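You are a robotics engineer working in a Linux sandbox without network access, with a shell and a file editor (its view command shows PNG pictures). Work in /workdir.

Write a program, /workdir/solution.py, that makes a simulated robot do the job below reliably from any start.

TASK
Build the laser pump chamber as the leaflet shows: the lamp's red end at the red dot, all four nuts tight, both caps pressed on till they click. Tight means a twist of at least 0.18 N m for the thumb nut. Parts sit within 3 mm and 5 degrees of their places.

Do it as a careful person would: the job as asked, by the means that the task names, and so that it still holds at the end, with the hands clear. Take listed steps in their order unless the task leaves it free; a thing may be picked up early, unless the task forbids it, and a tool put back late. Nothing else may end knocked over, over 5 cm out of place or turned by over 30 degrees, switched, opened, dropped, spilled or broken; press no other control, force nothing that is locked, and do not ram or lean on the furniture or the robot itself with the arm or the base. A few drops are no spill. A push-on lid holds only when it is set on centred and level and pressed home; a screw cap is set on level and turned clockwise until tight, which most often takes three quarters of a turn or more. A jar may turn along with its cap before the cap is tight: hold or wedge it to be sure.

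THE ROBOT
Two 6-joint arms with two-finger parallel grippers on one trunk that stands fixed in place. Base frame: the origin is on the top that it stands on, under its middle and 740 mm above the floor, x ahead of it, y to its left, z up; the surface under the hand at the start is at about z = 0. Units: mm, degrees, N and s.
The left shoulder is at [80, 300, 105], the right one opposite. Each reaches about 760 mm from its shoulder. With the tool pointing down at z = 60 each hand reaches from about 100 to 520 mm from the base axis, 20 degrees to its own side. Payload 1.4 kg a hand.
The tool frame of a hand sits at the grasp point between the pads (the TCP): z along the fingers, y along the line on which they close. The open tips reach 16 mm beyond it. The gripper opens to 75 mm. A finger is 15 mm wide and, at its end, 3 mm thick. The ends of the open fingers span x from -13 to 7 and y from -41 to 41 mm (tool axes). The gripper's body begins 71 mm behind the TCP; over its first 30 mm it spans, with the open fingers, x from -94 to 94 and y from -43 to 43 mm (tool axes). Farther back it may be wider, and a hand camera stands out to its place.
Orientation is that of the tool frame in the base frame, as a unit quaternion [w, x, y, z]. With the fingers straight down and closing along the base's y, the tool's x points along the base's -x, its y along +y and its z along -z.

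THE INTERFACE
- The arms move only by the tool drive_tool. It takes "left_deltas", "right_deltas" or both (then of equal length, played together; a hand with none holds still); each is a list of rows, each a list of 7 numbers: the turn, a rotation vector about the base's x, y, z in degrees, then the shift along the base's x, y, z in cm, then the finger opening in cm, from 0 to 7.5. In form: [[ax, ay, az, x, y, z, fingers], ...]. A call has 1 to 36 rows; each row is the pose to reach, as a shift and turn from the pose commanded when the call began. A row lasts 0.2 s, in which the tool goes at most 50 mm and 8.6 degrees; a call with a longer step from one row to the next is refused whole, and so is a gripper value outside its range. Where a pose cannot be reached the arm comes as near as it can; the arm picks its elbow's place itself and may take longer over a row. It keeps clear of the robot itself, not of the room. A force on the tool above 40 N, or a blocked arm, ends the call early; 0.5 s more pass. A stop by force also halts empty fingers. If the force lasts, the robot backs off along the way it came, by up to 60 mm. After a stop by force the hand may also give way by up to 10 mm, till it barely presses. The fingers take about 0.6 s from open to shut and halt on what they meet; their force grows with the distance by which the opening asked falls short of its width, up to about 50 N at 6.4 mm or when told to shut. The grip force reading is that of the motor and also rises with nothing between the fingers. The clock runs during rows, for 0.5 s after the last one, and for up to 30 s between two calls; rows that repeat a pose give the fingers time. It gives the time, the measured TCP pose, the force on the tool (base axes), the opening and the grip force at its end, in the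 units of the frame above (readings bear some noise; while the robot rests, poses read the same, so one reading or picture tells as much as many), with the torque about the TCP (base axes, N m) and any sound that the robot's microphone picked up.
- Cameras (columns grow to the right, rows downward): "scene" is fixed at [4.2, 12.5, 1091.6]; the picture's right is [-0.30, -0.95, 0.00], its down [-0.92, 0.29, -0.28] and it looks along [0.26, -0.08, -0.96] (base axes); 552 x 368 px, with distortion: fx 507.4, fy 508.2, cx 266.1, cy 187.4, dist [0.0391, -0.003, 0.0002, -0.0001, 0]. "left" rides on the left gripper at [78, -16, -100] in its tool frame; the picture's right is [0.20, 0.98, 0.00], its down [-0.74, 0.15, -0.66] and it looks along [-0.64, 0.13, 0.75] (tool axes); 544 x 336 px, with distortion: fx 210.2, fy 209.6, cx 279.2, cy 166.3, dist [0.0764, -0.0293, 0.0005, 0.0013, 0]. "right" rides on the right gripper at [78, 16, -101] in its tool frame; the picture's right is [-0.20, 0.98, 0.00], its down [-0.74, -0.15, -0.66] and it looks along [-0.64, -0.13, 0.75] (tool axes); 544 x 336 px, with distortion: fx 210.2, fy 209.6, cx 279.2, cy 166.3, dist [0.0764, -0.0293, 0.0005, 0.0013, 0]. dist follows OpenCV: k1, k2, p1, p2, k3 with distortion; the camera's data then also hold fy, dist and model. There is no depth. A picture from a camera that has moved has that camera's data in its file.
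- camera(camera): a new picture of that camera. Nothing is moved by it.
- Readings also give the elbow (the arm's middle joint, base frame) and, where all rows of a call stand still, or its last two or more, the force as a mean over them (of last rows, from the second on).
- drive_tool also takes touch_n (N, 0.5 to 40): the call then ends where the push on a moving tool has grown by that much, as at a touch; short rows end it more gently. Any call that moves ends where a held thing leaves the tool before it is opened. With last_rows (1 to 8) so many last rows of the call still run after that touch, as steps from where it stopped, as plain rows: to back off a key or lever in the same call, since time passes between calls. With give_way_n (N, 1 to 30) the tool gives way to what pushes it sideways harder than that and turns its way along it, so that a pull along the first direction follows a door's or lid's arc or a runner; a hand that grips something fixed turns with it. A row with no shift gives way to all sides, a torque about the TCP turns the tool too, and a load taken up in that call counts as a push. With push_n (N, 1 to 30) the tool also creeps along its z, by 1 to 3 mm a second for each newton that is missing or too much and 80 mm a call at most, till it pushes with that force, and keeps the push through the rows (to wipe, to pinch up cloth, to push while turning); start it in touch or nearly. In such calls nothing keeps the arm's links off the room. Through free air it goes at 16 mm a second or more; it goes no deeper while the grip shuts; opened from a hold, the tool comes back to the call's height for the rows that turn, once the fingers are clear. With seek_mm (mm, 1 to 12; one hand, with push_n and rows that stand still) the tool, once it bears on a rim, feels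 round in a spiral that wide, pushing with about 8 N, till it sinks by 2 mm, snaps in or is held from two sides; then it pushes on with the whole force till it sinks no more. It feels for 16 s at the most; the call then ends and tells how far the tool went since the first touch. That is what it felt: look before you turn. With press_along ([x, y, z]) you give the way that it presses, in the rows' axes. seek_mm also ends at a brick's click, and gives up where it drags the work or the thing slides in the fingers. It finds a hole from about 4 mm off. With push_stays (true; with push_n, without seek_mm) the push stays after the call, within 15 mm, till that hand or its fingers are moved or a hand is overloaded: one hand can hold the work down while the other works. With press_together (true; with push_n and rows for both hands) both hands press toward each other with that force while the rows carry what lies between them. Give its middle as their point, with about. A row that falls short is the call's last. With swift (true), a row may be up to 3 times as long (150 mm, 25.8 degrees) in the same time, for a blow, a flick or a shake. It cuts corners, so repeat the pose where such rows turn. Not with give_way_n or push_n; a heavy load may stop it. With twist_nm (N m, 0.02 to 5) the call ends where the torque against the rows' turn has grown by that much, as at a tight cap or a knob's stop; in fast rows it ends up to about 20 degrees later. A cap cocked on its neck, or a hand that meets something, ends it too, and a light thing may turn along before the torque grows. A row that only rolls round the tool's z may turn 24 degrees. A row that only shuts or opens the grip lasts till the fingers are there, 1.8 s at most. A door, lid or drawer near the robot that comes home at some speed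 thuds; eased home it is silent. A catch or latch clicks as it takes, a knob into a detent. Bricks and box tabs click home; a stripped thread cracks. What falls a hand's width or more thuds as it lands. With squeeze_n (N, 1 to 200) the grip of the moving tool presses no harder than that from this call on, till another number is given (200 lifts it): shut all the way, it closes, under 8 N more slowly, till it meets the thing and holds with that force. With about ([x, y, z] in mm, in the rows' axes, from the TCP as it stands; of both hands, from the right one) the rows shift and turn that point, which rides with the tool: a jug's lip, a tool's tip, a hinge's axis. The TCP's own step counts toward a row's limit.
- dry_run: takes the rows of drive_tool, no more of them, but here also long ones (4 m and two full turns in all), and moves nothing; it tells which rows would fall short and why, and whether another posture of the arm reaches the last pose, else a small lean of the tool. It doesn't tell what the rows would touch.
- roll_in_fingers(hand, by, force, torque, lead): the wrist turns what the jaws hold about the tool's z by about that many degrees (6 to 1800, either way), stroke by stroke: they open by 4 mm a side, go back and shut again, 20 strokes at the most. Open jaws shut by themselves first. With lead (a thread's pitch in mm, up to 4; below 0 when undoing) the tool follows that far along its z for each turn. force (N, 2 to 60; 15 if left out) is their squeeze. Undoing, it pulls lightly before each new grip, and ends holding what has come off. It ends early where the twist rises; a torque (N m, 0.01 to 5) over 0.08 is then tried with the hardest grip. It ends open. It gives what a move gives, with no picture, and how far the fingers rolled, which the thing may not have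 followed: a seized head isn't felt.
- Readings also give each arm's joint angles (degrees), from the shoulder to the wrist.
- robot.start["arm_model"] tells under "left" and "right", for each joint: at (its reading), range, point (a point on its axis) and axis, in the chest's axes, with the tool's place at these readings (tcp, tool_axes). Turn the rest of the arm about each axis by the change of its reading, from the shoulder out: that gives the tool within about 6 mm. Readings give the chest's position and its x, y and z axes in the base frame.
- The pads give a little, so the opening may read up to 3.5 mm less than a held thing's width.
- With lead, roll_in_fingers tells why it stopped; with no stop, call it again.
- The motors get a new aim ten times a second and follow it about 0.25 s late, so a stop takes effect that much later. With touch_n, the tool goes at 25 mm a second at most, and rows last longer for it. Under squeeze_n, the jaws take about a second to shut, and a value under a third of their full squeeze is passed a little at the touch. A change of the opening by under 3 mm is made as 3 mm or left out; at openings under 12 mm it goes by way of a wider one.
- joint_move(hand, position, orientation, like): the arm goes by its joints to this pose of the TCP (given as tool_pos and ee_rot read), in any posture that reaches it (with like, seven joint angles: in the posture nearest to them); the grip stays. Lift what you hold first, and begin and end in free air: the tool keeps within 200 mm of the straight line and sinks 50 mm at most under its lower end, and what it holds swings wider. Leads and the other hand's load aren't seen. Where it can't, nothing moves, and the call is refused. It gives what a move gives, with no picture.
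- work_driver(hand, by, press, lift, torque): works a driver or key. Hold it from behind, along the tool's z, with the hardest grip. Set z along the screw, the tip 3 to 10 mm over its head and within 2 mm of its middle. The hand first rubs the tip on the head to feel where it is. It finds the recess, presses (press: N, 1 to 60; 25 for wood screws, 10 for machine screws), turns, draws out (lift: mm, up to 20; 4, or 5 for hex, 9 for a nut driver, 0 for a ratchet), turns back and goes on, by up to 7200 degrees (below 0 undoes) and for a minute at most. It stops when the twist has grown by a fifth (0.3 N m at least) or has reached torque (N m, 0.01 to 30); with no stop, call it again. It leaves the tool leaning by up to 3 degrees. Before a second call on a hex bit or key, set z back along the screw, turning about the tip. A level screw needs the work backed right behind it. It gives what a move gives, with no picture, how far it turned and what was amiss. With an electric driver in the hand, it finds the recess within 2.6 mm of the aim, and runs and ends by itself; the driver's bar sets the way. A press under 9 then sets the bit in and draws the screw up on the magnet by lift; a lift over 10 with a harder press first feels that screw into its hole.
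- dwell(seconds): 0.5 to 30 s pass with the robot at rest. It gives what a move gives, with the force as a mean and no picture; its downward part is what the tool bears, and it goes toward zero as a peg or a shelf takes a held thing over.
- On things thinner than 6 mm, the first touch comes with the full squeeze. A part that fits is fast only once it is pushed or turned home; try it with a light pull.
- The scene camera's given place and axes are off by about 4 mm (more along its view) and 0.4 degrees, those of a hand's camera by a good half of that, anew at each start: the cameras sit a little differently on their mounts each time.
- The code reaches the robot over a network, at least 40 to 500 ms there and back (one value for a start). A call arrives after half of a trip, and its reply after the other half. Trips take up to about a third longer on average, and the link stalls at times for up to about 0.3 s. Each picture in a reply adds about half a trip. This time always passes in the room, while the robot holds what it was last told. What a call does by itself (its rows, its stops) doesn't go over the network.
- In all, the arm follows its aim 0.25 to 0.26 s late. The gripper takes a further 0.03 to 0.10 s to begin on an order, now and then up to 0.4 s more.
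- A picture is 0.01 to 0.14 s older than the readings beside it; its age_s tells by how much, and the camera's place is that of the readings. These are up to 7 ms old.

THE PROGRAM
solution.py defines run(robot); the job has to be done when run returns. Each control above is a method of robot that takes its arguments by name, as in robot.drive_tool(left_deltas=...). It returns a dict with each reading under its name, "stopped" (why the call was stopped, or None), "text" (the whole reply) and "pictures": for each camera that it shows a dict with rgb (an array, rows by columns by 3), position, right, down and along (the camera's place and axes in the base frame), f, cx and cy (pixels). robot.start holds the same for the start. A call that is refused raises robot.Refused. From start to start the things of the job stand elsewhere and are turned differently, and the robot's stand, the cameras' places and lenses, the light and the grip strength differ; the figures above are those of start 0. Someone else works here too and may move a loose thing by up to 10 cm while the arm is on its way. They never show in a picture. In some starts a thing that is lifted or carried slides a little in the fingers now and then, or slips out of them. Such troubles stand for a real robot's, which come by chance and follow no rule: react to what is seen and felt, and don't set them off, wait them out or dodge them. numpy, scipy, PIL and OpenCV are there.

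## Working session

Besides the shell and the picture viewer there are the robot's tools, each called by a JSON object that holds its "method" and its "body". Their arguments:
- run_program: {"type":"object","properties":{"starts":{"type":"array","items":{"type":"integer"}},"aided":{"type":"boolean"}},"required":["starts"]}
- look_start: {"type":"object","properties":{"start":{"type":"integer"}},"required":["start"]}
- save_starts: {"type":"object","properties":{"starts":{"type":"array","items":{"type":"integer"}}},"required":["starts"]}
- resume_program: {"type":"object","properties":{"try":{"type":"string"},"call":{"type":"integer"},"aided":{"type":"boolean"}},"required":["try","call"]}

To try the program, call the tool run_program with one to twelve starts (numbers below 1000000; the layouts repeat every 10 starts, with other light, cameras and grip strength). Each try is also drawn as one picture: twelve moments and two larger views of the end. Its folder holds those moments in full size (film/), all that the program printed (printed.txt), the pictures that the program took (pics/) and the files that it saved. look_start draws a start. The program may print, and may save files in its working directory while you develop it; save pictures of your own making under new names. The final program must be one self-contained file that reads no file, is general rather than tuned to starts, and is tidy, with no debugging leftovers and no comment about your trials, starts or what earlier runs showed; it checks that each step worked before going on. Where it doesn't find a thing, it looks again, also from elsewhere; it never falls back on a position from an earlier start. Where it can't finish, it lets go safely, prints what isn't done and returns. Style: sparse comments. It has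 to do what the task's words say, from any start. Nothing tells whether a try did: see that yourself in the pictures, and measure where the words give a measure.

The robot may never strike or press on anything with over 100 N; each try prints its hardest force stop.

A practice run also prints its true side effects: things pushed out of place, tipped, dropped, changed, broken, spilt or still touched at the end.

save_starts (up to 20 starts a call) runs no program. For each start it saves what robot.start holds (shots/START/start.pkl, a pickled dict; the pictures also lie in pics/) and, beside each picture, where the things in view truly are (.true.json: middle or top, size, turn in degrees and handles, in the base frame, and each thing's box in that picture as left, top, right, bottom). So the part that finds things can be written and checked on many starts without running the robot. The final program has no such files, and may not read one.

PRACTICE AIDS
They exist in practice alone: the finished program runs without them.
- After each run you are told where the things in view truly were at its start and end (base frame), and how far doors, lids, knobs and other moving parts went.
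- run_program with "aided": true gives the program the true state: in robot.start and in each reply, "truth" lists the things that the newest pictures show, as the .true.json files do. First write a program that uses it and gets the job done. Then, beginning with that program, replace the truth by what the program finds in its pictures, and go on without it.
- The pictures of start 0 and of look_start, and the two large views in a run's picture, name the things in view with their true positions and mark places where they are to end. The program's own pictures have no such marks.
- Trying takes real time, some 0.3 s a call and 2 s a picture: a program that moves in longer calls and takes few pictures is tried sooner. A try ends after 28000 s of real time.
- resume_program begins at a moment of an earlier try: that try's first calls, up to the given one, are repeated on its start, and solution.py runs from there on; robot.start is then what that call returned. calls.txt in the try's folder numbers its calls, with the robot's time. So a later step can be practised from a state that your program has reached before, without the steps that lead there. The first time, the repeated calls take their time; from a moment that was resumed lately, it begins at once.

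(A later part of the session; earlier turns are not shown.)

```bash
cd /workdir && cat dev/p6_job.py
```

```text
# ---------------------------------------------------------------- the job

SURVEY = [(385, 280, 118, 0, 3), (225, 260, 140, 0, -3), (225, 130, 135, 0, 0), (335, 54, 115, 0, 3),
          (335, 40, 114, 40, 0), (335, 70, 115, -90, 8), (345, 0, 115, -45, 12), (420, 60, 125, -20, 12), (430, 220, 130, 0, 15)]
FURTHER = [(300, 360, 125, 0, 0), (400, 360, 125, 0, 10), (300, 170, 125, 90, 0), (220, 60, 125, -70, 0), (220, 340, 125, 60, 0)]
PARK = (330, 340, 125, 0, 0)
LEANS = (0, 5, 10, 15, 20, 25, 30, -8, -16)
Plan = collections.namedtuple('Plan', 'cost arm kind pose width take put')


def station(arm, x, y, z, yaw, pitch):
    return tool_pose(x, arm.sign * y, z, arm.sign * yaw, pitch)


class Job:
    def __init__(self, robot):
        self.robot = robot
        self.table = Table()
        self.arms = [Arm(robot, 'right'), Arm(robot, 'left')]

    def survey(self):
        table = self.table
        seen = []
        for arm in self.arms:
            views = []
            for place in SURVEY:
                arm.line(station(arm, *place), 35)
                views.append(arm.look())
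            arm.line(station(arm, *PARK), 35)
            arm.find_mount(views)
            arm.grey = np.log(np.median(views[1].image) + 4)
            for view in views:
                arm.prepare(view)
            views = views[3:] + views[:3]
            table.floating = table.base is None
            if not any(table.find_base(arm, view) for view in views[:3]):
                raise Retry('the base was not found')
            for view in views[1:]:
                arm.prepare(view)
                table.sight_base(arm, view, 1.5)
            table.floating = False

            def colour(box, m):
                return np.log(4 + np.median(np.vstack(
                    [v.image[v.free & v.silhouette([box], inv(v.pose) @ m)] for v in views]), 0))
            plate = colour(corners((-25, -95, 0), (25, 95, 0)), table.base)
            arm.grey = plate - plate.mean() + colour(corners((150, -420, 0), (510, 370, 0)), np.eye(4)).mean()
            for view in views:
                arm.prepare(view)
            seen += views
        table.find_leaflet(seen)
        for view in seen:
            table.scan(view)
        note('world', table.base[:3, 3], table.leaflet[:2], [(k.name, m[:3, 3].round().tolist(), round(yaw_of(m))) for k, m in table.loose()])

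    def search(self, kind, where):
        """Looks for a part from one place after another, beginning near where it was lost."""
        stops = [(arm, station(arm, *place)) for arm in self.arms for place in SURVEY + FURTHER]
        if where is not None:
            stops.sort(key=lambda stop: norm(apply(stop[1], (-30, 0, 0))[:2] - where[:2, 3]))
        for arm, pose in stops:
            if self.table.poses(kind):
                return
            try:
                self.travel(arm, pose, 75)
            except Retry:
                continue
            view = arm.look()
            self.table.sight_base(arm, view)
            self.table.scan(view)
            note('search', arm.side, pose[:3, 3], len(self.table.poses(kind)))

    # ------------------------------------------------------------ moving about

    def travel(self, arm, goal, opening=None):
        """Goes to a pose by the lowest way that clears everything."""
        self.make_way(arm)
        self.go(arm, goal, opening)

    def make_way(self, arm):
        for other in self.arms:
            if other is not arm and other.sign * other.pose[1, 3] < 300:
                self.park(other)

    def park(self, arm):
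        self.go(arm, station(arm, *PARK))

    def go(self, arm, goal, opening=None):
        end = arm.solve([goal], firmness=1)[0][0]
        points = hand_points(round(max(arm.gap, opening or 0)))
        if arm.kind:
            points = np.vstack([points, apply(arm.held, arm.kind.points)])
        heights = widened(self.table.heights(floor=28), 11)
        step = offset(arm.pose, goal)
        qs = np.linspace(arm.q, end, 3 + int(norm(step[:3]) / 12 + np.abs(end - arm.q).max() / 5))
        ground = arm.actual(qs)[0]
        detour = np.zeros((len(qs), 2))  # to the left, and up
        slope = 7 * np.maximum(np.abs(np.subtract.outer(*[np.arange(len(qs))] * 2)) - 2, 0)[..., None]

        def shifted(poses, shifts, start):
            return arm.solve(np.array([at(0, *shift) for shift in shifts]) @ poses, start=start, firmness=0.5)[0]
        for _ in range(5):
            path = shifted(ground, detour, qs)
            poses = arm.actual(path)[0]
            short = np.c_[14 - self.table.wall_room(poses, points), 9 - headroom(heights, poses, points)]
            if short.max() < 1:
                break
            detour = np.maximum(detour, (detour + short - slope).max(1))
        rise = shifted(ground[0], np.linspace(0, detour[0], 4)[1:], arm.q)
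        fall = shifted(ground[-1], np.linspace(detour[-1], 0, 4)[1:], end)
        if opening and detour[0, 1] > 5:
            arm.play(rise)
            rise = rise[-1:]
        arm.opening = float(opening or arm.opening)
        arm.play(np.vstack([rise, path, fall]), 32)
        miss = offset(arm.pose, arm.actual([end])[0][0])
        if norm(miss) > 6: note('arrived', miss, arm.force)
        if arm.stopped or norm(miss) > 12:
            raise Retry(f'the {arm.side} arm was held up on its way')

    # ------------------------------------------------------------ planning

    def maps(self, without=None):
        floor = min(0, apply(without[1], without[0].points)[:, 2].min()) if without else 0
        heights = self.table.heights(without, floor)
        return [widened(heights, by) for by in (1, 2, 4, 7)]

    def costs(self, arm, tools, rise, gap, maps):
        """What speaks against each tool pose: joints near their limits, or little room for the hand."""
        body = (tools @ [-22, 0, -70, 1])[:, :2]
        cost = np.maximum(0, 135 - np.linalg.norm(body - arm.points[0, :2], axis=1)) / 6
        for poses in (tools, raised(tools, rise)):
            q, miss = arm.solve(poses)
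            margin = np.minimum(q - arm.low, arm.high - q).min(1)
            cost += np.where(miss > 0.2, np.inf, 0.7 * np.maximum(0, 8 - margin) + np.abs(q[:, 5]) / 150)
        room = self.table.wall_room(tools, hand_points(gap))
        cost += np.where(room < 6, np.inf, np.maximum(0, 25 - room) / 4)
        for heights, price in zip(maps, (np.inf, 5, 2, 1)):
            open_ = np.flatnonzero(np.isfinite(cost))
            cost[open_] += np.where(headroom(heights, tools[open_], hand_points(gap)) < 1.5, price, 0)
        sight = np.linspace(arm.mount[:3, 3], (14, 0, -2), 20)
        return cost + 4 * (headroom(maps[1], raised(tools, rise), sight) < 5)

    def blindness(self, arm, tools):
        """A price for poses from which the camera sees little of the base."""
        cameras = tools @ arm.mount
        ahead = (unit(self.table.base[:3, 3] - cameras[:, :3, 3]) * cameras[:, :3, 2]).sum(1)
        return np.maximum(0, np.degrees(np.arccos(ahead)) - 35) / 12

    def plans(self, kind, pose, goal):
        """The ways to take a part from pose to goal."""
        maps = self.maps((kind, pose))
        for arm, (index, (point, yaw, width)) in itertools.product(self.arms, enumerate(kind.grips)):
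            leans = [(lean, flip) for lean in LEANS for flip in ((0, 180) if len(kind.spins) == 1 or point[0] else (0,))]
            grasps = np.array([at(*point) @ tool_pose(0, 0, 5.5 * abs(math.sin(math.radians(lean))), yaw + flip, lean)
                               @ at(0, 0, -16) for lean, flip in leans])
            total = np.array([0.15 * abs(lean) + 0.3 * index for lean, _ in leans])
            choice = []
            for place, rise, gap in ((pose, 30, width + 16), (goal, kind.entry + 7, width + 9)):
                tools = place @ np.array(kind.spins) @ grasps[:, None]
                cost = self.costs(arm, tools.reshape(-1, 4, 4), rise, gap, maps).reshape(len(grasps), -1)
                if kind is NUT and place is goal:
                    stroke = np.maximum.accumulate([np.roll(cost, i, 1) for i in range(12)])
                    cost = stroke[4] + 0.5 * np.isinf(stroke).sum(0)
                if place is goal:
                    cost += self.blindness(arm, raised(tools.reshape(-1, 4, 4), rise)).reshape(cost.shape)
                total += cost.min(1) + abs(place[1, 3] - 300 * arm.sign) / 200
                choice.append(tools[np.arange(len(tools)), cost.argmin(1)])
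            for i in np.flatnonzero(np.isfinite(total)):
                yield Plan(total[i], arm, kind, pose, width, choice[0][i], choice[1][i])

    def choose(self, plans, whim):
        for plan in sorted(plans, key=lambda p: p.cost + whim * self.table.random.random())[:30]:
            self.make_way(plan.arm)
            if plan.arm.reaches([raised(plan.take, 38), plan.take, raised(plan.take, 38), raised(plan.put, 40), plan.put]):
                note('plan', plan.kind.name, plan.cost, plan.arm.side, 180 - tilt(plan.take), (inv(plan.pose) @ plan.take)[:3, 3], yaw_of(plan.take), yaw_of(plan.put))
                return plan
        return None

    # ------------------------------------------------------------ picking

    def refit(self, view, kind, pose, sigma, others=(), tries=4):
        """Fits a part near where it is thought to be. Returns its pose and how well the picture agrees."""
        camera = inv(view.pose)
        hiding = [(shape, camera @ m, False) for shape, m in others]
        x, share = self.table.best_fit(view, lambda x: [(kind.shape, camera @ nudge(pose, x), True)] + hiding,
                                       np.array(sigma, float), tries)
        seen, right = view.filling(kind, camera @ nudge(pose, x))
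        note('refit', kind.name, share, seen, right, x, truth(view, kind, nudge(pose, x)))
        shot(view, [(kind.shape, camera @ nudge(pose, x), True)] + hiding)
        return kind.align(nudge(pose, x), pose), share if right > 0.2 or seen < 0.15 or share > 0.6 else 0

    def pick(self, plan):
        table, arm, kind, pose = self.table, plan.arm, plan.kind, plan.pose
        grasp = inv(pose) @ plan.take
        self.travel(arm, raised(plan.take, 38), min(75, plan.width + 30))
        view = arm.look()
        table.sight_base(arm, view)
        found, share = self.refit(view, kind, pose, [4, 4, 1.5, 0.4, 0.4, 3], table.assembly())
        table.forget(kind, pose)
        if share < 0.4:
            table.scan(view)
            raise Retry(f'the {kind.name} is not where it was', pose)
        arm.opening = float(plan.width + 16)
        arm.line(raised(found @ grasp, 24))
        arm.line(raised(found @ grasp, 1), touch_n=12)
        miss = offset(arm.pose, found @ grasp)
        pose, share = self.refit(arm.look(), kind, found, [1.5, 1.5, 1, 0.3, 0.3, 1], table.assembly())
        if share < 0.35 or norm(miss) > 8:
            arm.line(raised(arm.pose, 30))
            raise Retry(f'the {kind.name} did not come between the fingers', found)
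        arm.settle(pose @ grasp, 0.8)
        arm.grip(0, kind.squeeze)
        note('gripped', miss, offset(arm.pose, pose @ grasp), arm.gap)
        if abs(arm.gap - plan.width + 0.7) > 3:
            arm.grip(plan.width + 16)
            arm.line(raised(arm.pose, 30))
            raise Retry(f'the fingers did not close on the {kind.name}', pose)
        held = inv(arm.pose) @ pose
        arm.kind, arm.held, arm.match = kind, nudge(held, offset(held, inv(grasp)) * [0, 1, 0, 1, 0, 1]), 0
        self.origin = pose
        arm.line(raised(arm.pose, 28))
        self.check_hold(arm, arm.look())

    def check_hold(self, arm, view, others=()):
        """Finds how the part sits in the fingers, where it may have slid."""
        kind, camera = arm.kind, inv(arm.mount)
        hiding = [(shape, inv(view.pose) @ m, False) for shape, m in others]

        def items(x):
            return [(kind.shape, camera @ nudge(arm.held, x), True)] + hiding
        x, share = self.table.best_fit(view, items, np.array([1, 0.5, 0.7, 0.6, 1.5, 0.6]), 4)
        if share < max(0.5, 0.85 * arm.match):
            slid, better = self.table.best_fit(view, items, np.array([6, 0.5, 6, 0.6, 10, 0.6]), 30, enough=0.7)
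            note('  wide', x, share, slid, better)
            if better > share + 0.15 and better > 0.55:
                x, share = slid, better
        arm.held, arm.match = nudge(arm.held, x), share
        note('hold', kind.name, share, x, arm.gap, truth(view, kind, view.pose @ camera @ arm.held))
        shot(view, items(np.zeros(6)))

    # ------------------------------------------------------------ placing

    def sight_seat(self, arm, local):
        """The tool pose that seats the held part, from one picture of both the part and the base."""
        view = arm.look()
        base = self.table.sight_base(arm, view)
        base = self.table.base if base is None else base
        self.check_hold(arm, view, self.table.assembly(base))
        return base @ arm.kind.align(local, inv(base) @ arm.pose @ arm.held) @ inv(arm.held)

    def lower(self, arm, goal):
        """Lets the held part down to its seat, and rubs it in where it catches."""
        def height():
            return arm.pose[2, 3] - goal[2, 3]
        depth = arm.kind.depth
        arm.line(raised(goal, arm.kind.entry + 4), 10)
        for level in arm.kind.catches:
            if height() > level - 2.5:
                arm.line(raised(goal, level - 5), 10, in_touch=True, touch_n=12)
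                note('  down', level, offset(arm.pose, goal))
            for rubs in range(5):
                if height() < max(level - 3.5, depth + 2.2):
                    break
                if rubs == 4:
                    return False
                arm.rub(raised(goal, height()), (4 + rubs, 4 + rubs), (1.5, -3, -6), rubs)
                note('  rub', level, offset(arm.pose, goal))
        if height() > depth + 6:
            arm.line(raised(goal, depth + 2), 10, in_touch=True, touch_n=12)
        arm.rub(raised(goal, depth), (5, 2), (2, -2, -3.5))
        note('  home', offset(arm.pose, goal))
        return height() < depth + 3

    def is_seated(self, arm, seat):
        miss = offset(arm.pose @ inv(self.sight_seat(arm, seat.local)) @ self.table.base @ seat.local,
                      self.table.base @ seat.local)
        note('  seated', miss)
        return norm(miss[:2]) < 3 and miss[2] > -2 and norm(miss[3:]) < 3

    def press_on(self, arm, goal):
        """Presses on a cap with shut fingertips, ever harder, till it clicks."""
        pose, force = raised(goal, 19), 0
        arm.line(raised(pose, 9))
        arm.grip(0, 30)
        arm.centre(raised(pose, 9))
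        arm.line(raised(pose, 1), 5)
        note('  on top', offset(arm.pose, pose))
        while not arm.clicked and force < 44 and not arm.stopped:
            arm.bear(pose, np.linspace(force, force + 6, 4))
            force += 6
            note('  press', force, offset(arm.pose, pose), arm.force)
        if not arm.stopped:
            arm.bear(pose, np.linspace(force, 0, 4))
        arm.line(raised(pose, 16))
        return arm.clicked

    def stroke(self, arm, nut):
        """Joint angles for the longest clockwise turn of the held nut."""
        tools = np.array([nut @ at(0, 0, 0, 7.5 * i) @ inv(arm.held) for i in range(24, -25, -1)])
        blocked = np.flatnonzero(np.isinf(self.costs(arm, tools, 3, 35, self.maps())))
        first, last = max(blocked[blocked < 24], default=-1) + 1, min(blocked[blocked > 24], default=49)
        return arm.solve(tools[max(min(first, 24), min(last - 26, 24)):last][:35], firmness=2, margin=1.5)[0]

    def start_thread(self, arm, goal):
        """Turns a nut into its thread, and tries with a light pull whether it has taken."""
        path = self.stroke(arm, raised(goal @ arm.held, 3))
        note('  window', len(path), arm.place_on(path))
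        arm.drive(path[arm.place_on(path):], in_touch=True)
        start = arm.pose
        arm.bear(start, (-3, -6, -9, -9))
        rise = arm.pose[2, 3] - start[2, 3]
        arm.bear(start, (-4, 0))
        note('  pulled', rise)
        return rise < 6

    def tighten(self, arm, goal):
        """Runs a nut down stroke by stroke till it is tight."""
        path = self.stroke(arm, raised(goal @ arm.held, 2.5))
        turned, drags, snug = 0, [], False
        while turned < 9 * 360:
            arm.grip(35)
            arm.drive(path[arm.place_on(path)::-1])
            arm.settle(arm.actual(path[:1])[0][0], 1.5)
            if (snug or turned > 6.3 * 360) and self.torque_up(arm, path, np.median([0.04] + drags[:6])) > 0.26:
                return True
            arm.grip(0, 28)
            if arm.gap < 20:
                break
            arm.drive(path[arm.place_on(path):], in_touch=True, twist_nm=0.15)
            snug = bool(arm.stopped)
            drags += [] if snug else [arm.torque]
            turned += 7.5 * arm.place_on(path) + 5
            note('  stroke', turned, arm.torque, arm.gap, offset(arm.pose, arm.actual(path[-1:])[0][0]))
        return False

    def torque_up(self, arm, path, drag):
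        """Twists on slowly with the hardest grip. Returns the torque reached beyond the wrist's own drag."""
        arm.grip(0)
        readings = [0]
        for t in np.arange(0.4, min(4.1, len(path) - 1), 0.4):
            arm.drive(np.array([[np.interp(t, range(len(path)), joint) for joint in path.T]]), in_touch=True)
            readings.append(arm.torque - drag)
            if min(readings[-2:]) > 0.31:
                break
        note('  torque', drag, np.array(readings) * 10)
        arm.line(arm.pose, in_touch=True)
        return np.mean(readings[-2:])

    def let_go(self, arm, rise):
        arm.kind = None
        arm.line(arm.pose, in_touch=True)
        arm.grip(arm.gap + 9)
        arm.line(raised(arm.pose, rise))

    def place(self, arm, seat, tool):
        table, kind = self.table, seat.kind
        goal = table.base @ kind.align(seat.local, inv(table.base) @ tool @ arm.held) @ inv(arm.held)
        hover = raised(goal, kind.entry + 12)
        self.travel(arm, hover)
        arm.clicked = False
        for _ in range(4):
            arm.centre(hover)
            goal = self.sight_seat(arm, seat.local)
            if self.lower(arm, goal) and (self.start_thread(arm, goal) if kind is NUT else
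                                          kind.axis == 2 or self.is_seated(arm, seat)):
                break
            note('  AGAIN', truth(arm.look(), kind, arm.pose @ arm.held))
            arm.line(raised(arm.pose, hover[2, 3] - arm.pose[2, 3]), 10, in_touch=True)
            arm.line(hover)
        else:
            raise Retry(f'the {kind.name} does not go into its seat')
        seat.found = kind.align(seat.local, inv(table.base) @ arm.pose @ arm.held)
        if kind is NUT:
            arm.kind = None
            seat.fast = self.tighten(arm, goal)
        self.let_go(arm, kind.entry + 16)
        if kind in CAPS.values():
            seat.fast = self.press_on(arm, goal)
        self.check_seat(arm, seat)

    def check_seat(self, arm, seat):
        table, kind, local = self.table, seat.kind, seat.found
        view = arm.look()
        seat.found = None
        base = table.sight_base(arm, view, extra=[(kind.shape, table.base @ local)])
        pose, share = self.refit(view, kind, (table.base if base is None else base) @ local, [1.5, 1.5, 2, 1, 1, 1],
                                 table.assembly(base))
        note('PLACED', seat.name, seat.fast, share, base is not None, offset(local, inv(table.base if base is None else base) @ pose), truth(view, kind, None))
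        seat.found = local

    def put_back(self, arm):
        """Sets the held part down where it came from."""
        goal = self.origin @ inv(arm.held)
        self.travel(arm, raised(goal, 25))
        arm.line(raised(goal, -3), touch_n=8)
        self.table.sightings.append((0.3, arm.kind, self.origin))
        self.let_go(arm, 30)

    def install(self, seat):
        table, kind, where = self.table, seat.kind, None
        for attempt in range(7):
            try:
                for arm in self.arms:
                    if arm.kind:
                        self.put_back(arm)
                self.search(kind, where)
                if not table.poses(kind):
                    print(f'The {kind.name} is nowhere to be seen.')
                    return False
                plan = self.choose([plan for pose in table.poses(kind)
                                    for plan in self.plans(kind, pose, table.base @ seat.local)], 2 * attempt)
                if plan is None:
                    where = table.poses(kind)[0]
                    table.forget(kind, where)
                    raise Retry(f'the {kind.name} cannot be gripped where it seems to lie', where)
                self.pick(plan)
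                self.place(plan.arm, seat, plan.put)
                return True
            except Retry as trouble:
                print(f'Trouble with the {seat.name}: {trouble}.')
                where = trouble.where if trouble.where is not None else where
                if seat.found is not None:
                    return True
        return False

    def work(self):
        if self.table.base is None:
            self.survey()
        for seat in self.table.seats:
            if seat.found is None:
                checkpoint(self)
                if not self.install(seat):
                    break
        for arm in self.arms:
            try:
                self.park(arm)
            except Retry as trouble:
                print(f'Trouble with parking: {trouble}.')
        print('Not done:', [seat.name for seat in self.table.seats if seat.found is None or not seat.fast])


def run(robot):
    Job(robot).work()
```

```bash
cd /workdir && cat dev/p2_vis.py dev/p3_kin.py
```

```text
# ---------------------------------------------------------------- pictures

CELL = 3
GRID = np.mgrid[110:600:CELL, -500:460:CELL, 0:1].transpose(3, 1, 2, 0)[0].astype(float)


class View:
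    """One picture of a hand camera. Frames given to its methods are in the camera's axes."""

    def __init__(self, picture):
        self.image = picture['rgb'].astype(np.float32)
        self.focal = np.array([picture['f'], picture.get('fy', picture['f'])])
        self.centre = np.array([picture['cx'], picture['cy']])
        self.dist = np.array(picture.get('dist', np.zeros(5)), float)
        self.free = np.zeros(self.image.shape[:2], bool)
        self.free[3:-3, 3:-3] = True
        self.pose = self.colours = None

    def classify(self, grey):
        """Sorts the pixels by colour, given how a grey as bright as the table looks."""
        f = np.log(cv2.GaussianBlur(self.image, (0, 0), 0.8) + 4) - grey
        light, a, b = f.mean(2), f[..., 0] - f[..., 1], f[..., 2] - f[..., 1]
        plain = np.hypot(a, b) < 0.13
        self.colours = {
            'white': plain & (light > 0.55), 'grey': plain & (a > -0.07) & (light > -0.2),
            'black': (light < -0.42) & (a > -0.1) & (a < 0.15) & (b > -0.15),
            'gold': (a > -0.05) & (a < 0.2 - 0.25 * b) & (b < -0.42), 'orange': (a > 0.2 - 0.25 * b) & (b < -0.45),
            'red': (a > 0.55) & (b > -0.4), 'pink': (a > 0.12) & (b > 0.08),
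            'blue': (a < -0.3) & (b > 0.42), 'green': (a < -0.32) & (b < -0.14)}

    def blobs(self, colour, z):
        _, _, stats, middles = cv2.connectedComponentsWithStats((self.colours[colour] & self.free).astype(np.uint8))
        middles = middles[1:][stats[1:, 4] > 50]
        return self.on_level(middles, z) if len(middles) else []

    def from_above(self, layer, z):
        """A layer of the picture laid onto the table's grid at height z; 0.4 where nothing is seen."""
        points = apply(inv(self.pose), GRID + z * UP).astype(np.float32)
        pixels = self.project(points).astype(np.float32)
        pixels[(points[..., 2] < 30) | ((points * points).sum(2) > 430 ** 2)] = -9
        return cv2.remap(np.where(self.free, layer, 0.4).astype(np.float32), pixels, None, cv2.INTER_LINEAR,
                         borderValue=0.4)

    def search(self, kind, lie, count):
        """The likeliest places for a part that lies on the table like the frame lie."""
        if (self.colours[kind.patches[0][0]] & self.free).sum() < 40:
            return []
        boxes = [apply(lie, box) for _, box in kind.patches]
        maps = [np.minimum(*(self.from_above(self.colours[colour], z) for z in (box[:, 2].min(), box[:, 2].max())))
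                for (colour, _), box in zip(kind.patches, boxes)]
        cells = np.argwhere(cv2.blur(maps[0], (2, 2)) > 0.7)
        if len(cells) < 4:
            return []
        half = int(np.linalg.norm(np.vstack(boxes)[:, :2], axis=1).max() / CELL) + 5
        window = tuple(slice(max(lo - 2 * half, 0), hi + 2 * half) for lo, hi in zip(cells.min(0), cells.max(0)))
        grid = GRID[window]
        yaws = np.arange(0, 360 / (len(kind.spins) if abs(lie[2, 2]) > 0.9 else 1), 15 if half < 13 else 6)
        scores = np.zeros((len(yaws),) + grid.shape[:2], np.float32)
        for score, yaw in zip(scores, yaws):
            for layer, box in zip(maps, boxes):
                inner = np.zeros((2 * half + 1,) * 2, np.uint8)
                hull = cv2.convexHull((8 * (apply(at(0, 0, 0, yaw), box)[:, 1::-1] / CELL + half)).astype(np.int32))
                cv2.fillConvexPoly(inner, hull, 1, shift=3)
                band = cv2.dilate(inner, None, iterations=3) - cv2.dilate(inner, None)
                score += cv2.filter2D(layer[window], -1, inner / inner.sum() - band / band.sum()) / len(maps)
        found, best = [], scores.max(0)
        while len(found) < count and best.max() > 0.35:
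            i, j = np.unravel_index(best.argmax(), best.shape)
            place, pivot = at(*grid[i, j], yaws[scores[:, i, j].argmax()]), boxes[0].mean(0)
            spins = (0, -6, 6, -12, 12) if norm(pivot[:2]) > 30 else (0,)
            found.append([place @ at(*pivot, spin) @ at(*-pivot) @ lie for spin in spins])
            best[np.linalg.norm(grid - grid[i, j], axis=2) < 18] = 0
        return sum(found, [])

    def filling(self, kind, m):
        """The share of the part's patches that is in view, and the share of that in the right colour."""
        seen, right = [], []
        for colour, box in kind.patches:
            points = apply(m, cloud([box], 4))
            pixels = self.project(points)
            free = self.lookup(self.free, pixels) & (points[:, 2] > 15)
            seen.append(free.mean())
            right.append((self.lookup(self.colours[colour], pixels) & free).mean())
        return min(seen[0], np.mean(seen)), min(right[0] / (seen[0] + 1e-6), sum(right) / (sum(seen) + 1e-6))

    def hide(self, shape, m):
        self.free &= ~self.silhouette([points for _, points in shape.solids], m, 2)

    def project(self, points):
        z = np.maximum(points[..., 2], 1e-3)
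        x, y = points[..., 0] / z, points[..., 1] / z
        r = np.minimum(x * x + y * y, 2.6)
        k1, k2, p1, p2, k3 = self.dist
        g = 1 + r * (k1 + r * (k2 + r * k3))
        return np.stack([x * g + 2 * p1 * x * y + p2 * (r + 2 * x * x),
                         y * g + p1 * (r + 2 * y * y) + 2 * p2 * x * y], -1) * self.focal + self.centre

    def on_level(self, pixels, z):
        """Where the rays through these pixels meet a level plane, in the world."""
        k = np.array([[self.focal[0], 0, self.centre[0]], [0, self.focal[1], self.centre[1]], [0, 0, 1]])
        flat = cv2.undistortPoints(np.array(pixels, float).reshape(-1, 1, 2), k, self.dist).reshape(-1, 2)
        rays = np.c_[flat, np.ones(len(flat))] @ self.pose[:3, :3].T
        return self.pose[:3, 3] + rays * ((z - self.pose[2, 3]) / np.minimum(rays[:, 2:], -1e-3))

    def lookup(self, layer, pixels):
        h, w = self.free.shape
        i = np.clip(pixels.round(), 0, [w - 1, h - 1]).astype(int)
        return layer[i[..., 1], i[..., 0]]

    def silhouette(self, pieces, m, grow=0):
        mask = np.zeros(self.free.shape, np.uint8)
        for points in pieces:
            points = apply(m, points)
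            if points[:, 2].max() > 10:
                points[:, 2] = np.maximum(points[:, 2], 10)
                hull = cv2.convexHull((8 * self.project(points).clip(-3000, 3000)).astype(np.int32))
                cv2.fillConvexPoly(mask, hull, 1, shift=3)
        return (cv2.dilate(mask, np.ones((2 * grow + 1,) * 2, np.uint8)) if grow else mask) > 0

    def outline(self, shape, m, others=()):
        """The shape's visible edge points, their pixels and their normals in the picture."""
        points, tangents = shape.edges(inv(m)[:3, 3])
        seen = apply(m, points)
        pixels = self.project(seen)
        step = self.project(apply(m, points + 0.2 * tangents)) - pixels
        ok = self.lookup(self.free, pixels) & (seen[:, 2] > 15)
        ok &= np.linalg.norm(step, axis=1) * seen[:, 2] > 0.05 * self.focal[0]
        for other, pose in others:
            back = inv(pose)
            ok[ok] = ~other.hides(back[:3, 3], apply(back, seen[ok]), -0.1)
        step = unit(step[ok])
        return points[ok], pixels[ok], np.c_[-step[:, 1], step[:, 0]]

    def outlines(self, items):
        """The outline of each fitted model in a list of (shape, frame, fitted); the rest only hide them."""
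        for i, (shape, m, fitted) in enumerate(items):
            if fitted:
                outline = self.outline(shape, m, [other[:2] for other in items[:i] + items[i + 1:]])
                if len(outline[0]):
                    yield i, *outline

    def snap(self, pixels, normals, reach):
        """Distance along each normal to the likeliest image edge, and a weight for it."""
        k = np.arange(-reach - 1.5, reach + 1.6, 0.5)
        grid = pixels[:, None] + normals[:, None] * k[:, None]
        along = np.c_[normals[:, 1], -normals[:, 0]][:, None]
        line = sum(cv2.remap(self.image, (grid + a * along).astype(np.float32), None, cv2.INTER_CUBIC,
                             borderMode=cv2.BORDER_REPLICATE) for a in (-1.2, 0, 1.2)) / 3
        slope = np.linalg.norm(line[:, 3:-1] + line[:, 4:] - line[:, :-4] - line[:, 1:-3], axis=2) / 2
        before, mid, after, k = slope[:, :-2], slope[:, 1:-1], slope[:, 2:], k[3:-3]
        score = ((mid >= before) & (mid > after)) * mid / (mid + 25) * np.exp(-0.5 * (k / (0.7 * reach)) ** 2)
        rows, i = np.arange(len(pixels)), score.argmax(1)
        a, b, c = before[rows, i], mid[rows, i], after[rows, i]
        found = score.max(1) > 0
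        return found * (k[i] + 0.25 * (a - c) / np.minimum(a - 2 * b + c, -1e-6)), found * b * b / (b * b + 144)

    def fit(self, items, sigma, reaches=(5, 3, 2, 2), start=None):
        """Finds the parameters x, near zero by sigma, that lay the models' edges on the picture's.

        items(x) lists the models. Returns x and the share of the edge points that match.
        """
        sigma = np.array(sigma, float)
        x = np.zeros(len(sigma)) if start is None else np.array(start, float)
        share = 0.0
        for reach in reaches:
            varied = [items(x + d) for d in 0.01 * np.eye(len(x))]
            rows = []
            for i, points, pixels, normals in self.outlines(items(x)):
                moved = np.array([self.project(apply(v[i][1], points)) - pixels for v in varied])
                rows.append((100 * (moved * normals).sum(2).T, *self.snap(pixels, normals, reach)))
            if sum(len(r[0]) for r in rows) < 12:
                return x, 0.0
            jac, error, weight = (np.concatenate(a) for a in zip(*rows))
            step = np.zeros(len(x))
            for scale in np.geomspace(reach / 2, max(0.45, reach / 5), 5):
                w = weight / (1 + ((error - jac @ step) / scale) ** 2) ** 2 / 0.36
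                step = np.linalg.solve(jac.T @ (jac * w[:, None]) + np.diag(sigma ** -2),
                                       jac.T @ (w * error) - x / sigma ** 2)
            x = x + step
            share = float((weight * np.exp(-0.5 * ((error - jac @ step) / 0.7) ** 2)).mean())
        return x, share


# ---------------------------------------------------------------- kinematics

class Chain:
    """An arm's kinematics, with the errors of its readings as learnt from sightings of the base."""

    # Joint offsets, sag of joints 2 to 5 under gravity, a turn of the camera, a shift and turn of the whole arm.
    TYPICAL = np.array([0, -0.5, -0.45, 0.3, 0, 0, -0.5, -0.3, -0.45, -0.2, 0, -0.1, 0, 0, 0, 0.3, 0])
    SPREAD = np.array([0.4, 0.5, 0.3, 2.5, 2, 2, 0.15, 0.12, 0.2, 0.2, 0.15, 0.15, 0.1, 6, 6, 0.8, 1])
    PLAY = np.array([0.13, 0.08, 0.04, 0.06, 0.07, 0.05])

    def __init__(self, start, side):
        model = start['arm_model'][side]
        ranges = np.array(model['range'], float)
        self.joints = np.flatnonzero(ranges[:, 1] > ranges[:, 0])
        self.low, self.high = ranges[self.joints].T
        self.home = np.array(model['at'], float)[self.joints]
        chest = frame(np.array(start['chest axes']).T, start['chest position'])
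        self.points = apply(chest, model['point'])[self.joints]
        self.axes = unit(np.array(model['axis'])[self.joints] @ chest[:3, :3].T)
        self.tool = chest @ frame(Rotation.from_matrix(np.array(model['tool_axes']).T).as_matrix(), model['tcp'])
        self.screws = np.zeros((6, 4, 4))
        for screw, axis, point in zip(self.screws, self.axes, self.points):
            screw[:3, :3], screw[:3, 3] = np.cross(np.eye(3), axis), np.cross(point, axis)
        self.errors = self.TYPICAL.copy()
        self.sightings = []

    def nominal(self, q):
        """Tool frames as the motors tell them, and their Jacobians, for rows of joint angles."""
        m = np.tile(np.eye(4), (len(q), 1, 1))
        axes, points = [], []
        for screw, axis, point, a in zip(self.screws, self.axes, self.points, np.radians(q - self.home).T):
            axes.append(m[:, :3, :3] @ axis)
            points.append(m[:, :3, :3] @ point + m[:, :3, 3])
            a = a[:, None, None]
            m = m @ (np.eye(4) + np.sin(a) * screw + (1 - np.cos(a)) * (screw @ screw))
        m = m @ self.tool
        axes = np.array(axes)
        return m, np.dstack([np.radians(np.cross(axes, m[:, :3, 3] - points)), axes]).transpose(1, 2, 0)

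    def actual(self, q, errors=None):
        errors = self.errors if errors is None else errors
        q = np.vstack([self.home, q])
        sag = self.nominal(q)[1][:, 2] / 4 * np.r_[0, errors[6:10], 0]
        m, jac = self.nominal(q + errors[:6] + sag)
        m[:, :3, 3] += self.tool[:3, 3] - m[0, :3, 3]
        return at(*errors[13:]) @ m[1:] @ frame(turn(errors[10:13])), jac[1:]

    def solve(self, goals, forward=None, start=None, firmness=4.0, margin=2.5):
        """Joint angles for these tool frames, and by how much each is missed.

        With little firmness the tool leans where a joint would pass its limit.
        """
        goals, forward = np.array(goals), forward or self.actual
        q = np.zeros((len(goals), 6)) + (self.home if start is None else start)
        weight = np.r_[1, 1, 1, [firmness] * 3]
        for _ in range(25):
            m, jac = forward(q)
            miss = offset(m, goals)
            jac = jac * weight[:, None]
            over = q - np.clip(q, self.low + margin, self.high - margin)
            normal = jac.transpose(0, 2, 1) @ jac + np.eye(6) * (0.01 + 2000 * (over != 0))[:, None]
            pull = jac.transpose(0, 2, 1) @ (miss * weight)[..., None] - 2000 * over[..., None]
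            step = np.linalg.solve(normal, pull)[..., 0]
            q = q + step * 25 / np.maximum(25, np.abs(step).max(1, keepdims=True))
            if np.abs(step).max() < 0.003:
                break
        return q, np.abs(offset(forward(q)[0], goals)).max(1)

    def learn(self, q, seen, base, slack=1e-3):
        """Refits the errors to the base as seen in the tool frame; the newest sighting counts most.

        With slack, the base's own place is fitted too. Returns that place.
        """
        self.sightings.append((q, seen))
        qs, poses = (np.array(a) for a in zip(*self.sightings))
        weight = np.tile([1.5, 1.5, 1.5, 3, 3, 4], (len(qs), 1))
        weight[:-1] *= min(1, math.sqrt(8 / len(qs)))
        weight[-1] *= 1 if slack > 1 else 2.5
        spread = np.r_[self.SPREAD, slack, slack, slack]

        def residuals(x):
            place = nudge(base, [x[-3], x[-2], 0, 0, 0, x[-1]])
            miss = offset(self.actual(qs, x[:-3])[0] @ poses, place) * weight
            return np.r_[miss.ravel(), (x - np.r_[self.TYPICAL, 0, 0, 0]) / spread]
        x = least_squares(residuals, np.r_[self.errors, 0, 0, 0], x_scale=spread, max_nfev=8).x
        self.errors = x[:-3]
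        return nudge(base, [x[-3], x[-2], 0, 0, 0, x[-1]])
```

```bash
cd /workdir && cat dev/p5_world.py; cat sol.sh; cat dev/build.py; ls dev; cat dev/ed.py; cat dev/dbg.py 2>/dev/null | head -120
```

```text
# ---------------------------------------------------------------- the table

class Seat:
    """A place in the assembly, in the base's frame; found is where its part was last seen."""

    def __init__(self, kind, x, y, z, name=''):
        self.kind, self.local, self.found, self.fast = kind, at(x, y, z), None, kind.axis != 2
        self.name = f'{name} {kind.name}'.strip()


class Table:
    """Where the base, the loose parts and the obstacles are."""

    def __init__(self):
        self.base, self.leaflet, self.floating = None, None, True
        self.sightings = []  # (quality, kind, pose)
        self.random = np.random.default_rng(0)
        sides = (('right', -54), ('left', 54))
        self.seats = [Seat(SADDLE, 0, y, 0, side) for side, y in sides]
        self.seats += [Seat(FLAT, 0, 0, 0), Seat(ROD, 13, 0, 23.5), Seat(LAMP, -13, 0, 23.5), Seat(ARCH, 0, 0, 10)]
        self.seats += [Seat(CLAMP, 0, y, 24, side) for side, y in sides] + [Seat(COVER, 0, 0, 42)]
        self.seats += [Seat(NUT, x, y, 50, f"{'far' if x > 0 else 'near'} {'left' if y > 0 else 'right'}") for x, y in STUDS]
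        self.seats += [Seat(kind, *SPOTS[colour]) for colour, kind in CAPS.items()]

    def assembly(self, base=None):
        base = self.base if base is None else base
        return [(BASE, base)] + [(s.kind.shape, base @ s.found) for s in self.seats if s.found is not None]

    def wall_room(self, poses, points):
        """How far the points stay from the wall on the right, for each of the poses."""
        return (poses[:, 1, :3] @ points.T).min(1) + poses[:, 1, 3] - self.base[1, 3] + WALL

    def loose(self):
        """The best sightings that fit together, no more of a kind than are still to be built in."""
        chosen = []
        for _, kind, pose in sorted(self.sightings, key=lambda s: -s[0]):
            wanted = sum(s.kind is kind and s.found is None for s in self.seats)
            if sum(k is kind for k, _ in chosen) < wanted and not any(overlap(kind, pose, *c) for c in chosen):
                chosen.append((kind, pose))
        return chosen

    def poses(self, kind):
        return [pose for k, pose in self.loose() if k is kind]

    def forget(self, kind, pose):
        self.sightings = [s for s in self.sightings if not overlap(kind, pose, *s[1:])]

    def find_base(self, arm, view):
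        """Finds the base from scratch by its blue and its orange disc."""
        fits = []
        for blue, orange in itertools.product(view.blobs('blue', PLATE), view.blobs('orange', PLATE)):
            d = blue - orange
            if abs(norm(d) - 214) < 30 and d[1] > 0:
                guess = at(*(blue + orange) / 2, math.degrees(math.atan2(-d[0], d[1]))) @ at(-30, 0)
                x, share = self.best_fit(view, lambda x: [(BASE, inv(view.pose) @ nudge(guess, x), True)],
                                         np.array([6, 6, 6, 3.5, 3.5, 3]), 40, (12, 8, 5, 3, 2, 2))
                fits.append((share, nudge(guess, x)))
        share, seen = max(fits, key=lambda f: f[0], default=(0, None))
        if share > 0.5:
            if self.base is None:
                self.base = at(*seen[:2, 3], PLATE, yaw_of(seen))
            self.learn(arm, view, seen)
        return share > 0.5

    def best_fit(self, view, items, sigma, tries, reaches=(6, 4, 3, 2), enough=0.68):
        best = (np.zeros(len(sigma)), 0.0)
        for i in range(tries):
            start = self.random.normal(size=len(sigma)) * sigma * 0.6 * (i > 0)
            best = max(best, view.fit(items, sigma, reaches, start), key=lambda r: r[1])
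            if best[1] > enough:
                break
        return view.fit(items, sigma, (2,), best[0])

    def learn(self, arm, view, seen):
        in_tool = arm.mount @ inv(view.pose) @ seen
        self.base = arm.learn(view.q, in_tool, self.base, 100 if self.floating else 1e-3)
        tool = arm.actual([view.q])[0][0]
        view.pose = tool @ arm.mount
        return tool @ in_tool

    def sight_base(self, arm, view, slack=1.0, extra=()):
        """Improves the arm's model from the base, if that is in view. Returns the base as seen."""
        hiding = [(shape, inv(view.pose) @ m, False) for shape, m in extra]
        if arm.kind:
            hiding.append((arm.kind.shape, inv(arm.mount) @ arm.held, False))

        def items(x):
            return [(shape, inv(view.pose) @ m, shape in (BASE, COVER.shape))
                    for shape, m in self.assembly(nudge(self.base, x))] + hiding
        now = items(np.zeros(6))
        if sum(len(outline[1]) for outline in view.outlines(now)) < 70 or norm(now[0][1][:3, 3]) > 300:
            return None
        x, share = self.best_fit(view, items, slack * np.array([2, 2, 2, 0.6, 0.6, 0.5]), 5, enough=0.6)
        if share < 0.6 or norm(x) > 3: note('base', share, x)
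        return self.learn(arm, view, nudge(self.base, x)) if share > 0.45 else None

    def find_leaflet(self, views):
        """Finds the foot of the leaflet, which leans backwards behind the base."""
        maps = np.array([view.from_above(view.colours['grey'] | view.colours['white'], 0) for view in views])
        white = (maps > 0.7).sum(0) > (maps < 0.1).sum(0)
        x, y = self.base[:2, 3]
        white &= (GRID[..., 0] > x + 130) & (np.abs(GRID[..., 1] - y) < 300)
        rows = np.flatnonzero(white.sum(1) * CELL > 200)
        if len(rows) > 3:
            x, y = GRID[rows[0], 0, 0] - 190, np.percentile(GRID[rows[3], white[rows[3]], 1], (2, 98)).mean()
        self.leaflet = np.array([(x + 190 + 0.75 * z, y + side, z) for z in (0, 250) for side in (-218, 218)])

    def scan(self, view, kinds=None):
        """Takes up the loose parts that a picture shows, and drops the sightings that it belies."""
        view = copy.copy(view)
        camera = inv(view.pose)
        view.free = view.free & ~view.silhouette([self.leaflet], camera)
        for shape, m in self.assembly():
            view.hide(shape, camera @ m)
        found = []
        for kind in kinds or dict.fromkeys(s.kind for s in self.seats if s.found is None):
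            for guess in view.search(kind, at(0, 0, 20 if kind.axis == 1 else 0), 6 if kind is NUT else 3):
                x, share = view.fit(lambda x: [(kind.shape, camera @ nudge(guess, x), True)],
                                    [5, 5, 1.5, 0.3, 0.3, 6], (6, 4, 3, 2))
                pose = nudge(guess, x)
                quality = share * np.prod(view.filling(kind, camera @ pose))
                if quality > 0.27:
                    found.append((quality * min(1, 270 / norm(pose[:3, 3] - view.pose[:3, 3])), kind, pose))
        fresh = []
        for quality, kind, pose in sorted(found, key=lambda f: -f[0] * len(f[1].points) ** 0.15):
            if view.filling(kind, camera @ pose)[0] > 0.4:
                fresh.append((quality, kind, pose))
                view.hide(kind.shape, camera @ pose)
        for sighting in self.sightings:
            seen, right = view.filling(sighting[1], camera @ sighting[2])
            if seen < 0.6 or right > 0.3 or norm(sighting[2][:3, 3] - view.pose[:3, 3]) > 350:
                fresh.append(sighting)
        self.sightings = fresh

    def heights(self, without=None, floor=0.0):
        """A map of what stands on the table, in millimetre cells."""
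        x, y = np.ogrid[0:800, -600:600]
        (foot, right, _), (_, left, _) = self.leaflet[:2]
        top = np.where((y > right) & (y < left), np.maximum(floor, 1.33 * (x - foot)), floor).astype(np.float32)
        things = [(k.shape, m) for k, m in self.loose() if without is None or not overlap(k, m, *without)]
        for shape, m in self.assembly() + things:
            for _, points in shape.solids:
                points = apply(m, points)
                lo, hi = np.clip([points[:, :2].min(0), points[:, :2].max(0) + 2] + MAP_ORIGIN, 0, top.shape).astype(int)
                patch = np.zeros(hi - lo, np.float32)
                hull = cv2.convexHull((8 * (points[:, :2] + MAP_ORIGIN - lo)[:, ::-1]).astype(np.int32))
                if patch.size:
                    cv2.fillConvexPoly(patch, hull, points[:, 2].max(), shift=3)
                    np.maximum(top[lo[0]:hi[0], lo[1]:hi[1]], patch, out=top[lo[0]:hi[0], lo[1]:hi[1]])
        return top


MAP_ORIGIN = np.array([0, 600])
WALL = 445


def overlap(kind_a, a, kind_b, b):
    def covers(kind, m, other):
        return (np.abs(apply(inv(m), other[:3, 3])[:2]) < np.abs(kind.points[:, :2]).max(0) + 4).all()
    return covers(kind_a, a, b) or covers(kind_b, b, a)


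def widened(heights, by):
    return cv2.dilate(heights, cv2.getStructuringElement(cv2.MORPH_ELLIPSE, (2 * by + 1,) * 2))


def headroom(heights, poses, points):
    """How far the lowest of the points stands over the map, for each of the poses."""
    world = points @ poses[:, :3, :3].transpose(0, 2, 1) + poses[:, None, :3, 3]
    cells = np.clip((world[..., :2] + MAP_ORIGIN).round(), 0, np.array(heights.shape) - 1).astype(int)
    return (world[..., 2] - heights[cells[..., 0], cells[..., 1]]).min(1)
#!/bin/bash
# sol.sh [run call [extra]] : write the dev stub
cd /workdir
echo "import sys;sys.path.insert(0,'/workdir/dev')
import devrun" > solution.py
if [ -z "$1" ]; then echo "def run(robot):devrun.main(robot)" >> solution.py
else echo "def run(robot):devrun.main(robot,${3:-None},('$1',$2))" >> solution.py; fi
"""concatenate the pieces into solution.py without the dev-only calls"""
import ast,glob,re,sys
DEV={'note','shot','checkpoint'}
src=''.join(open(f).read() for f in sorted(glob.glob('/workdir/dev/p[0-9]_*.py')))
def dev(n):
    if isinstance(n,ast.Expr) and isinstance(n.value,ast.Call) and getattr(n.value.func,'id',None) in DEV:return True
    return isinstance(n,(ast.If,ast.For)) and not n.orelse and all(dev(b) for b in n.body)
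drop=set()
for n in ast.walk(ast.parse(src)):
    if isinstance(n,ast.stmt) and dev(n):drop|=set(range(n.lineno,n.end_lineno+1))
out=''.join(l for i,l in enumerate(src.splitlines(True),1) if i not in drop)
ast.parse(out)
assert not re.search(r'\b(note|shot|checkpoint|truth)\(',out)
open(sys.argv[1] if len(sys.argv)>1 else '/workdir/solution.py','w').write(out)
print(len(out.splitlines()),'lines; longest',max(map(len,out.splitlines())))
__pycache__
build.py
bundle.py
collect.py
d1.py
devrun.py
ed.py
kin.py
lab.py
models0.py
models1.py
p1_geom.py
p2_vis.py
p3_kin.py
p4_arm.py
p5_world.py
p6_job.py
st.py
sv.py
tr.py
vis.py
x1.py
x2.py
x3.py
x4.py
z.py
def sub(f,a,b,n=1):
    s=open(f).read();assert a in s,(f,a);open(f,'w').write(s.replace(a,b,n))
def between(f,a,b,new):
    s=open(f).read();i=s.index(a);j=s.index(b,i) if b else len(s);open(f,'w').write(s[:i]+new+s[j:])
p1,p2,p3,p4,p5,p6=['/workdir/dev/'+x+'.py' for x in('p1_geom','p2_vis','p3_kin','p4_arm','p5_world','p6_job')]
```

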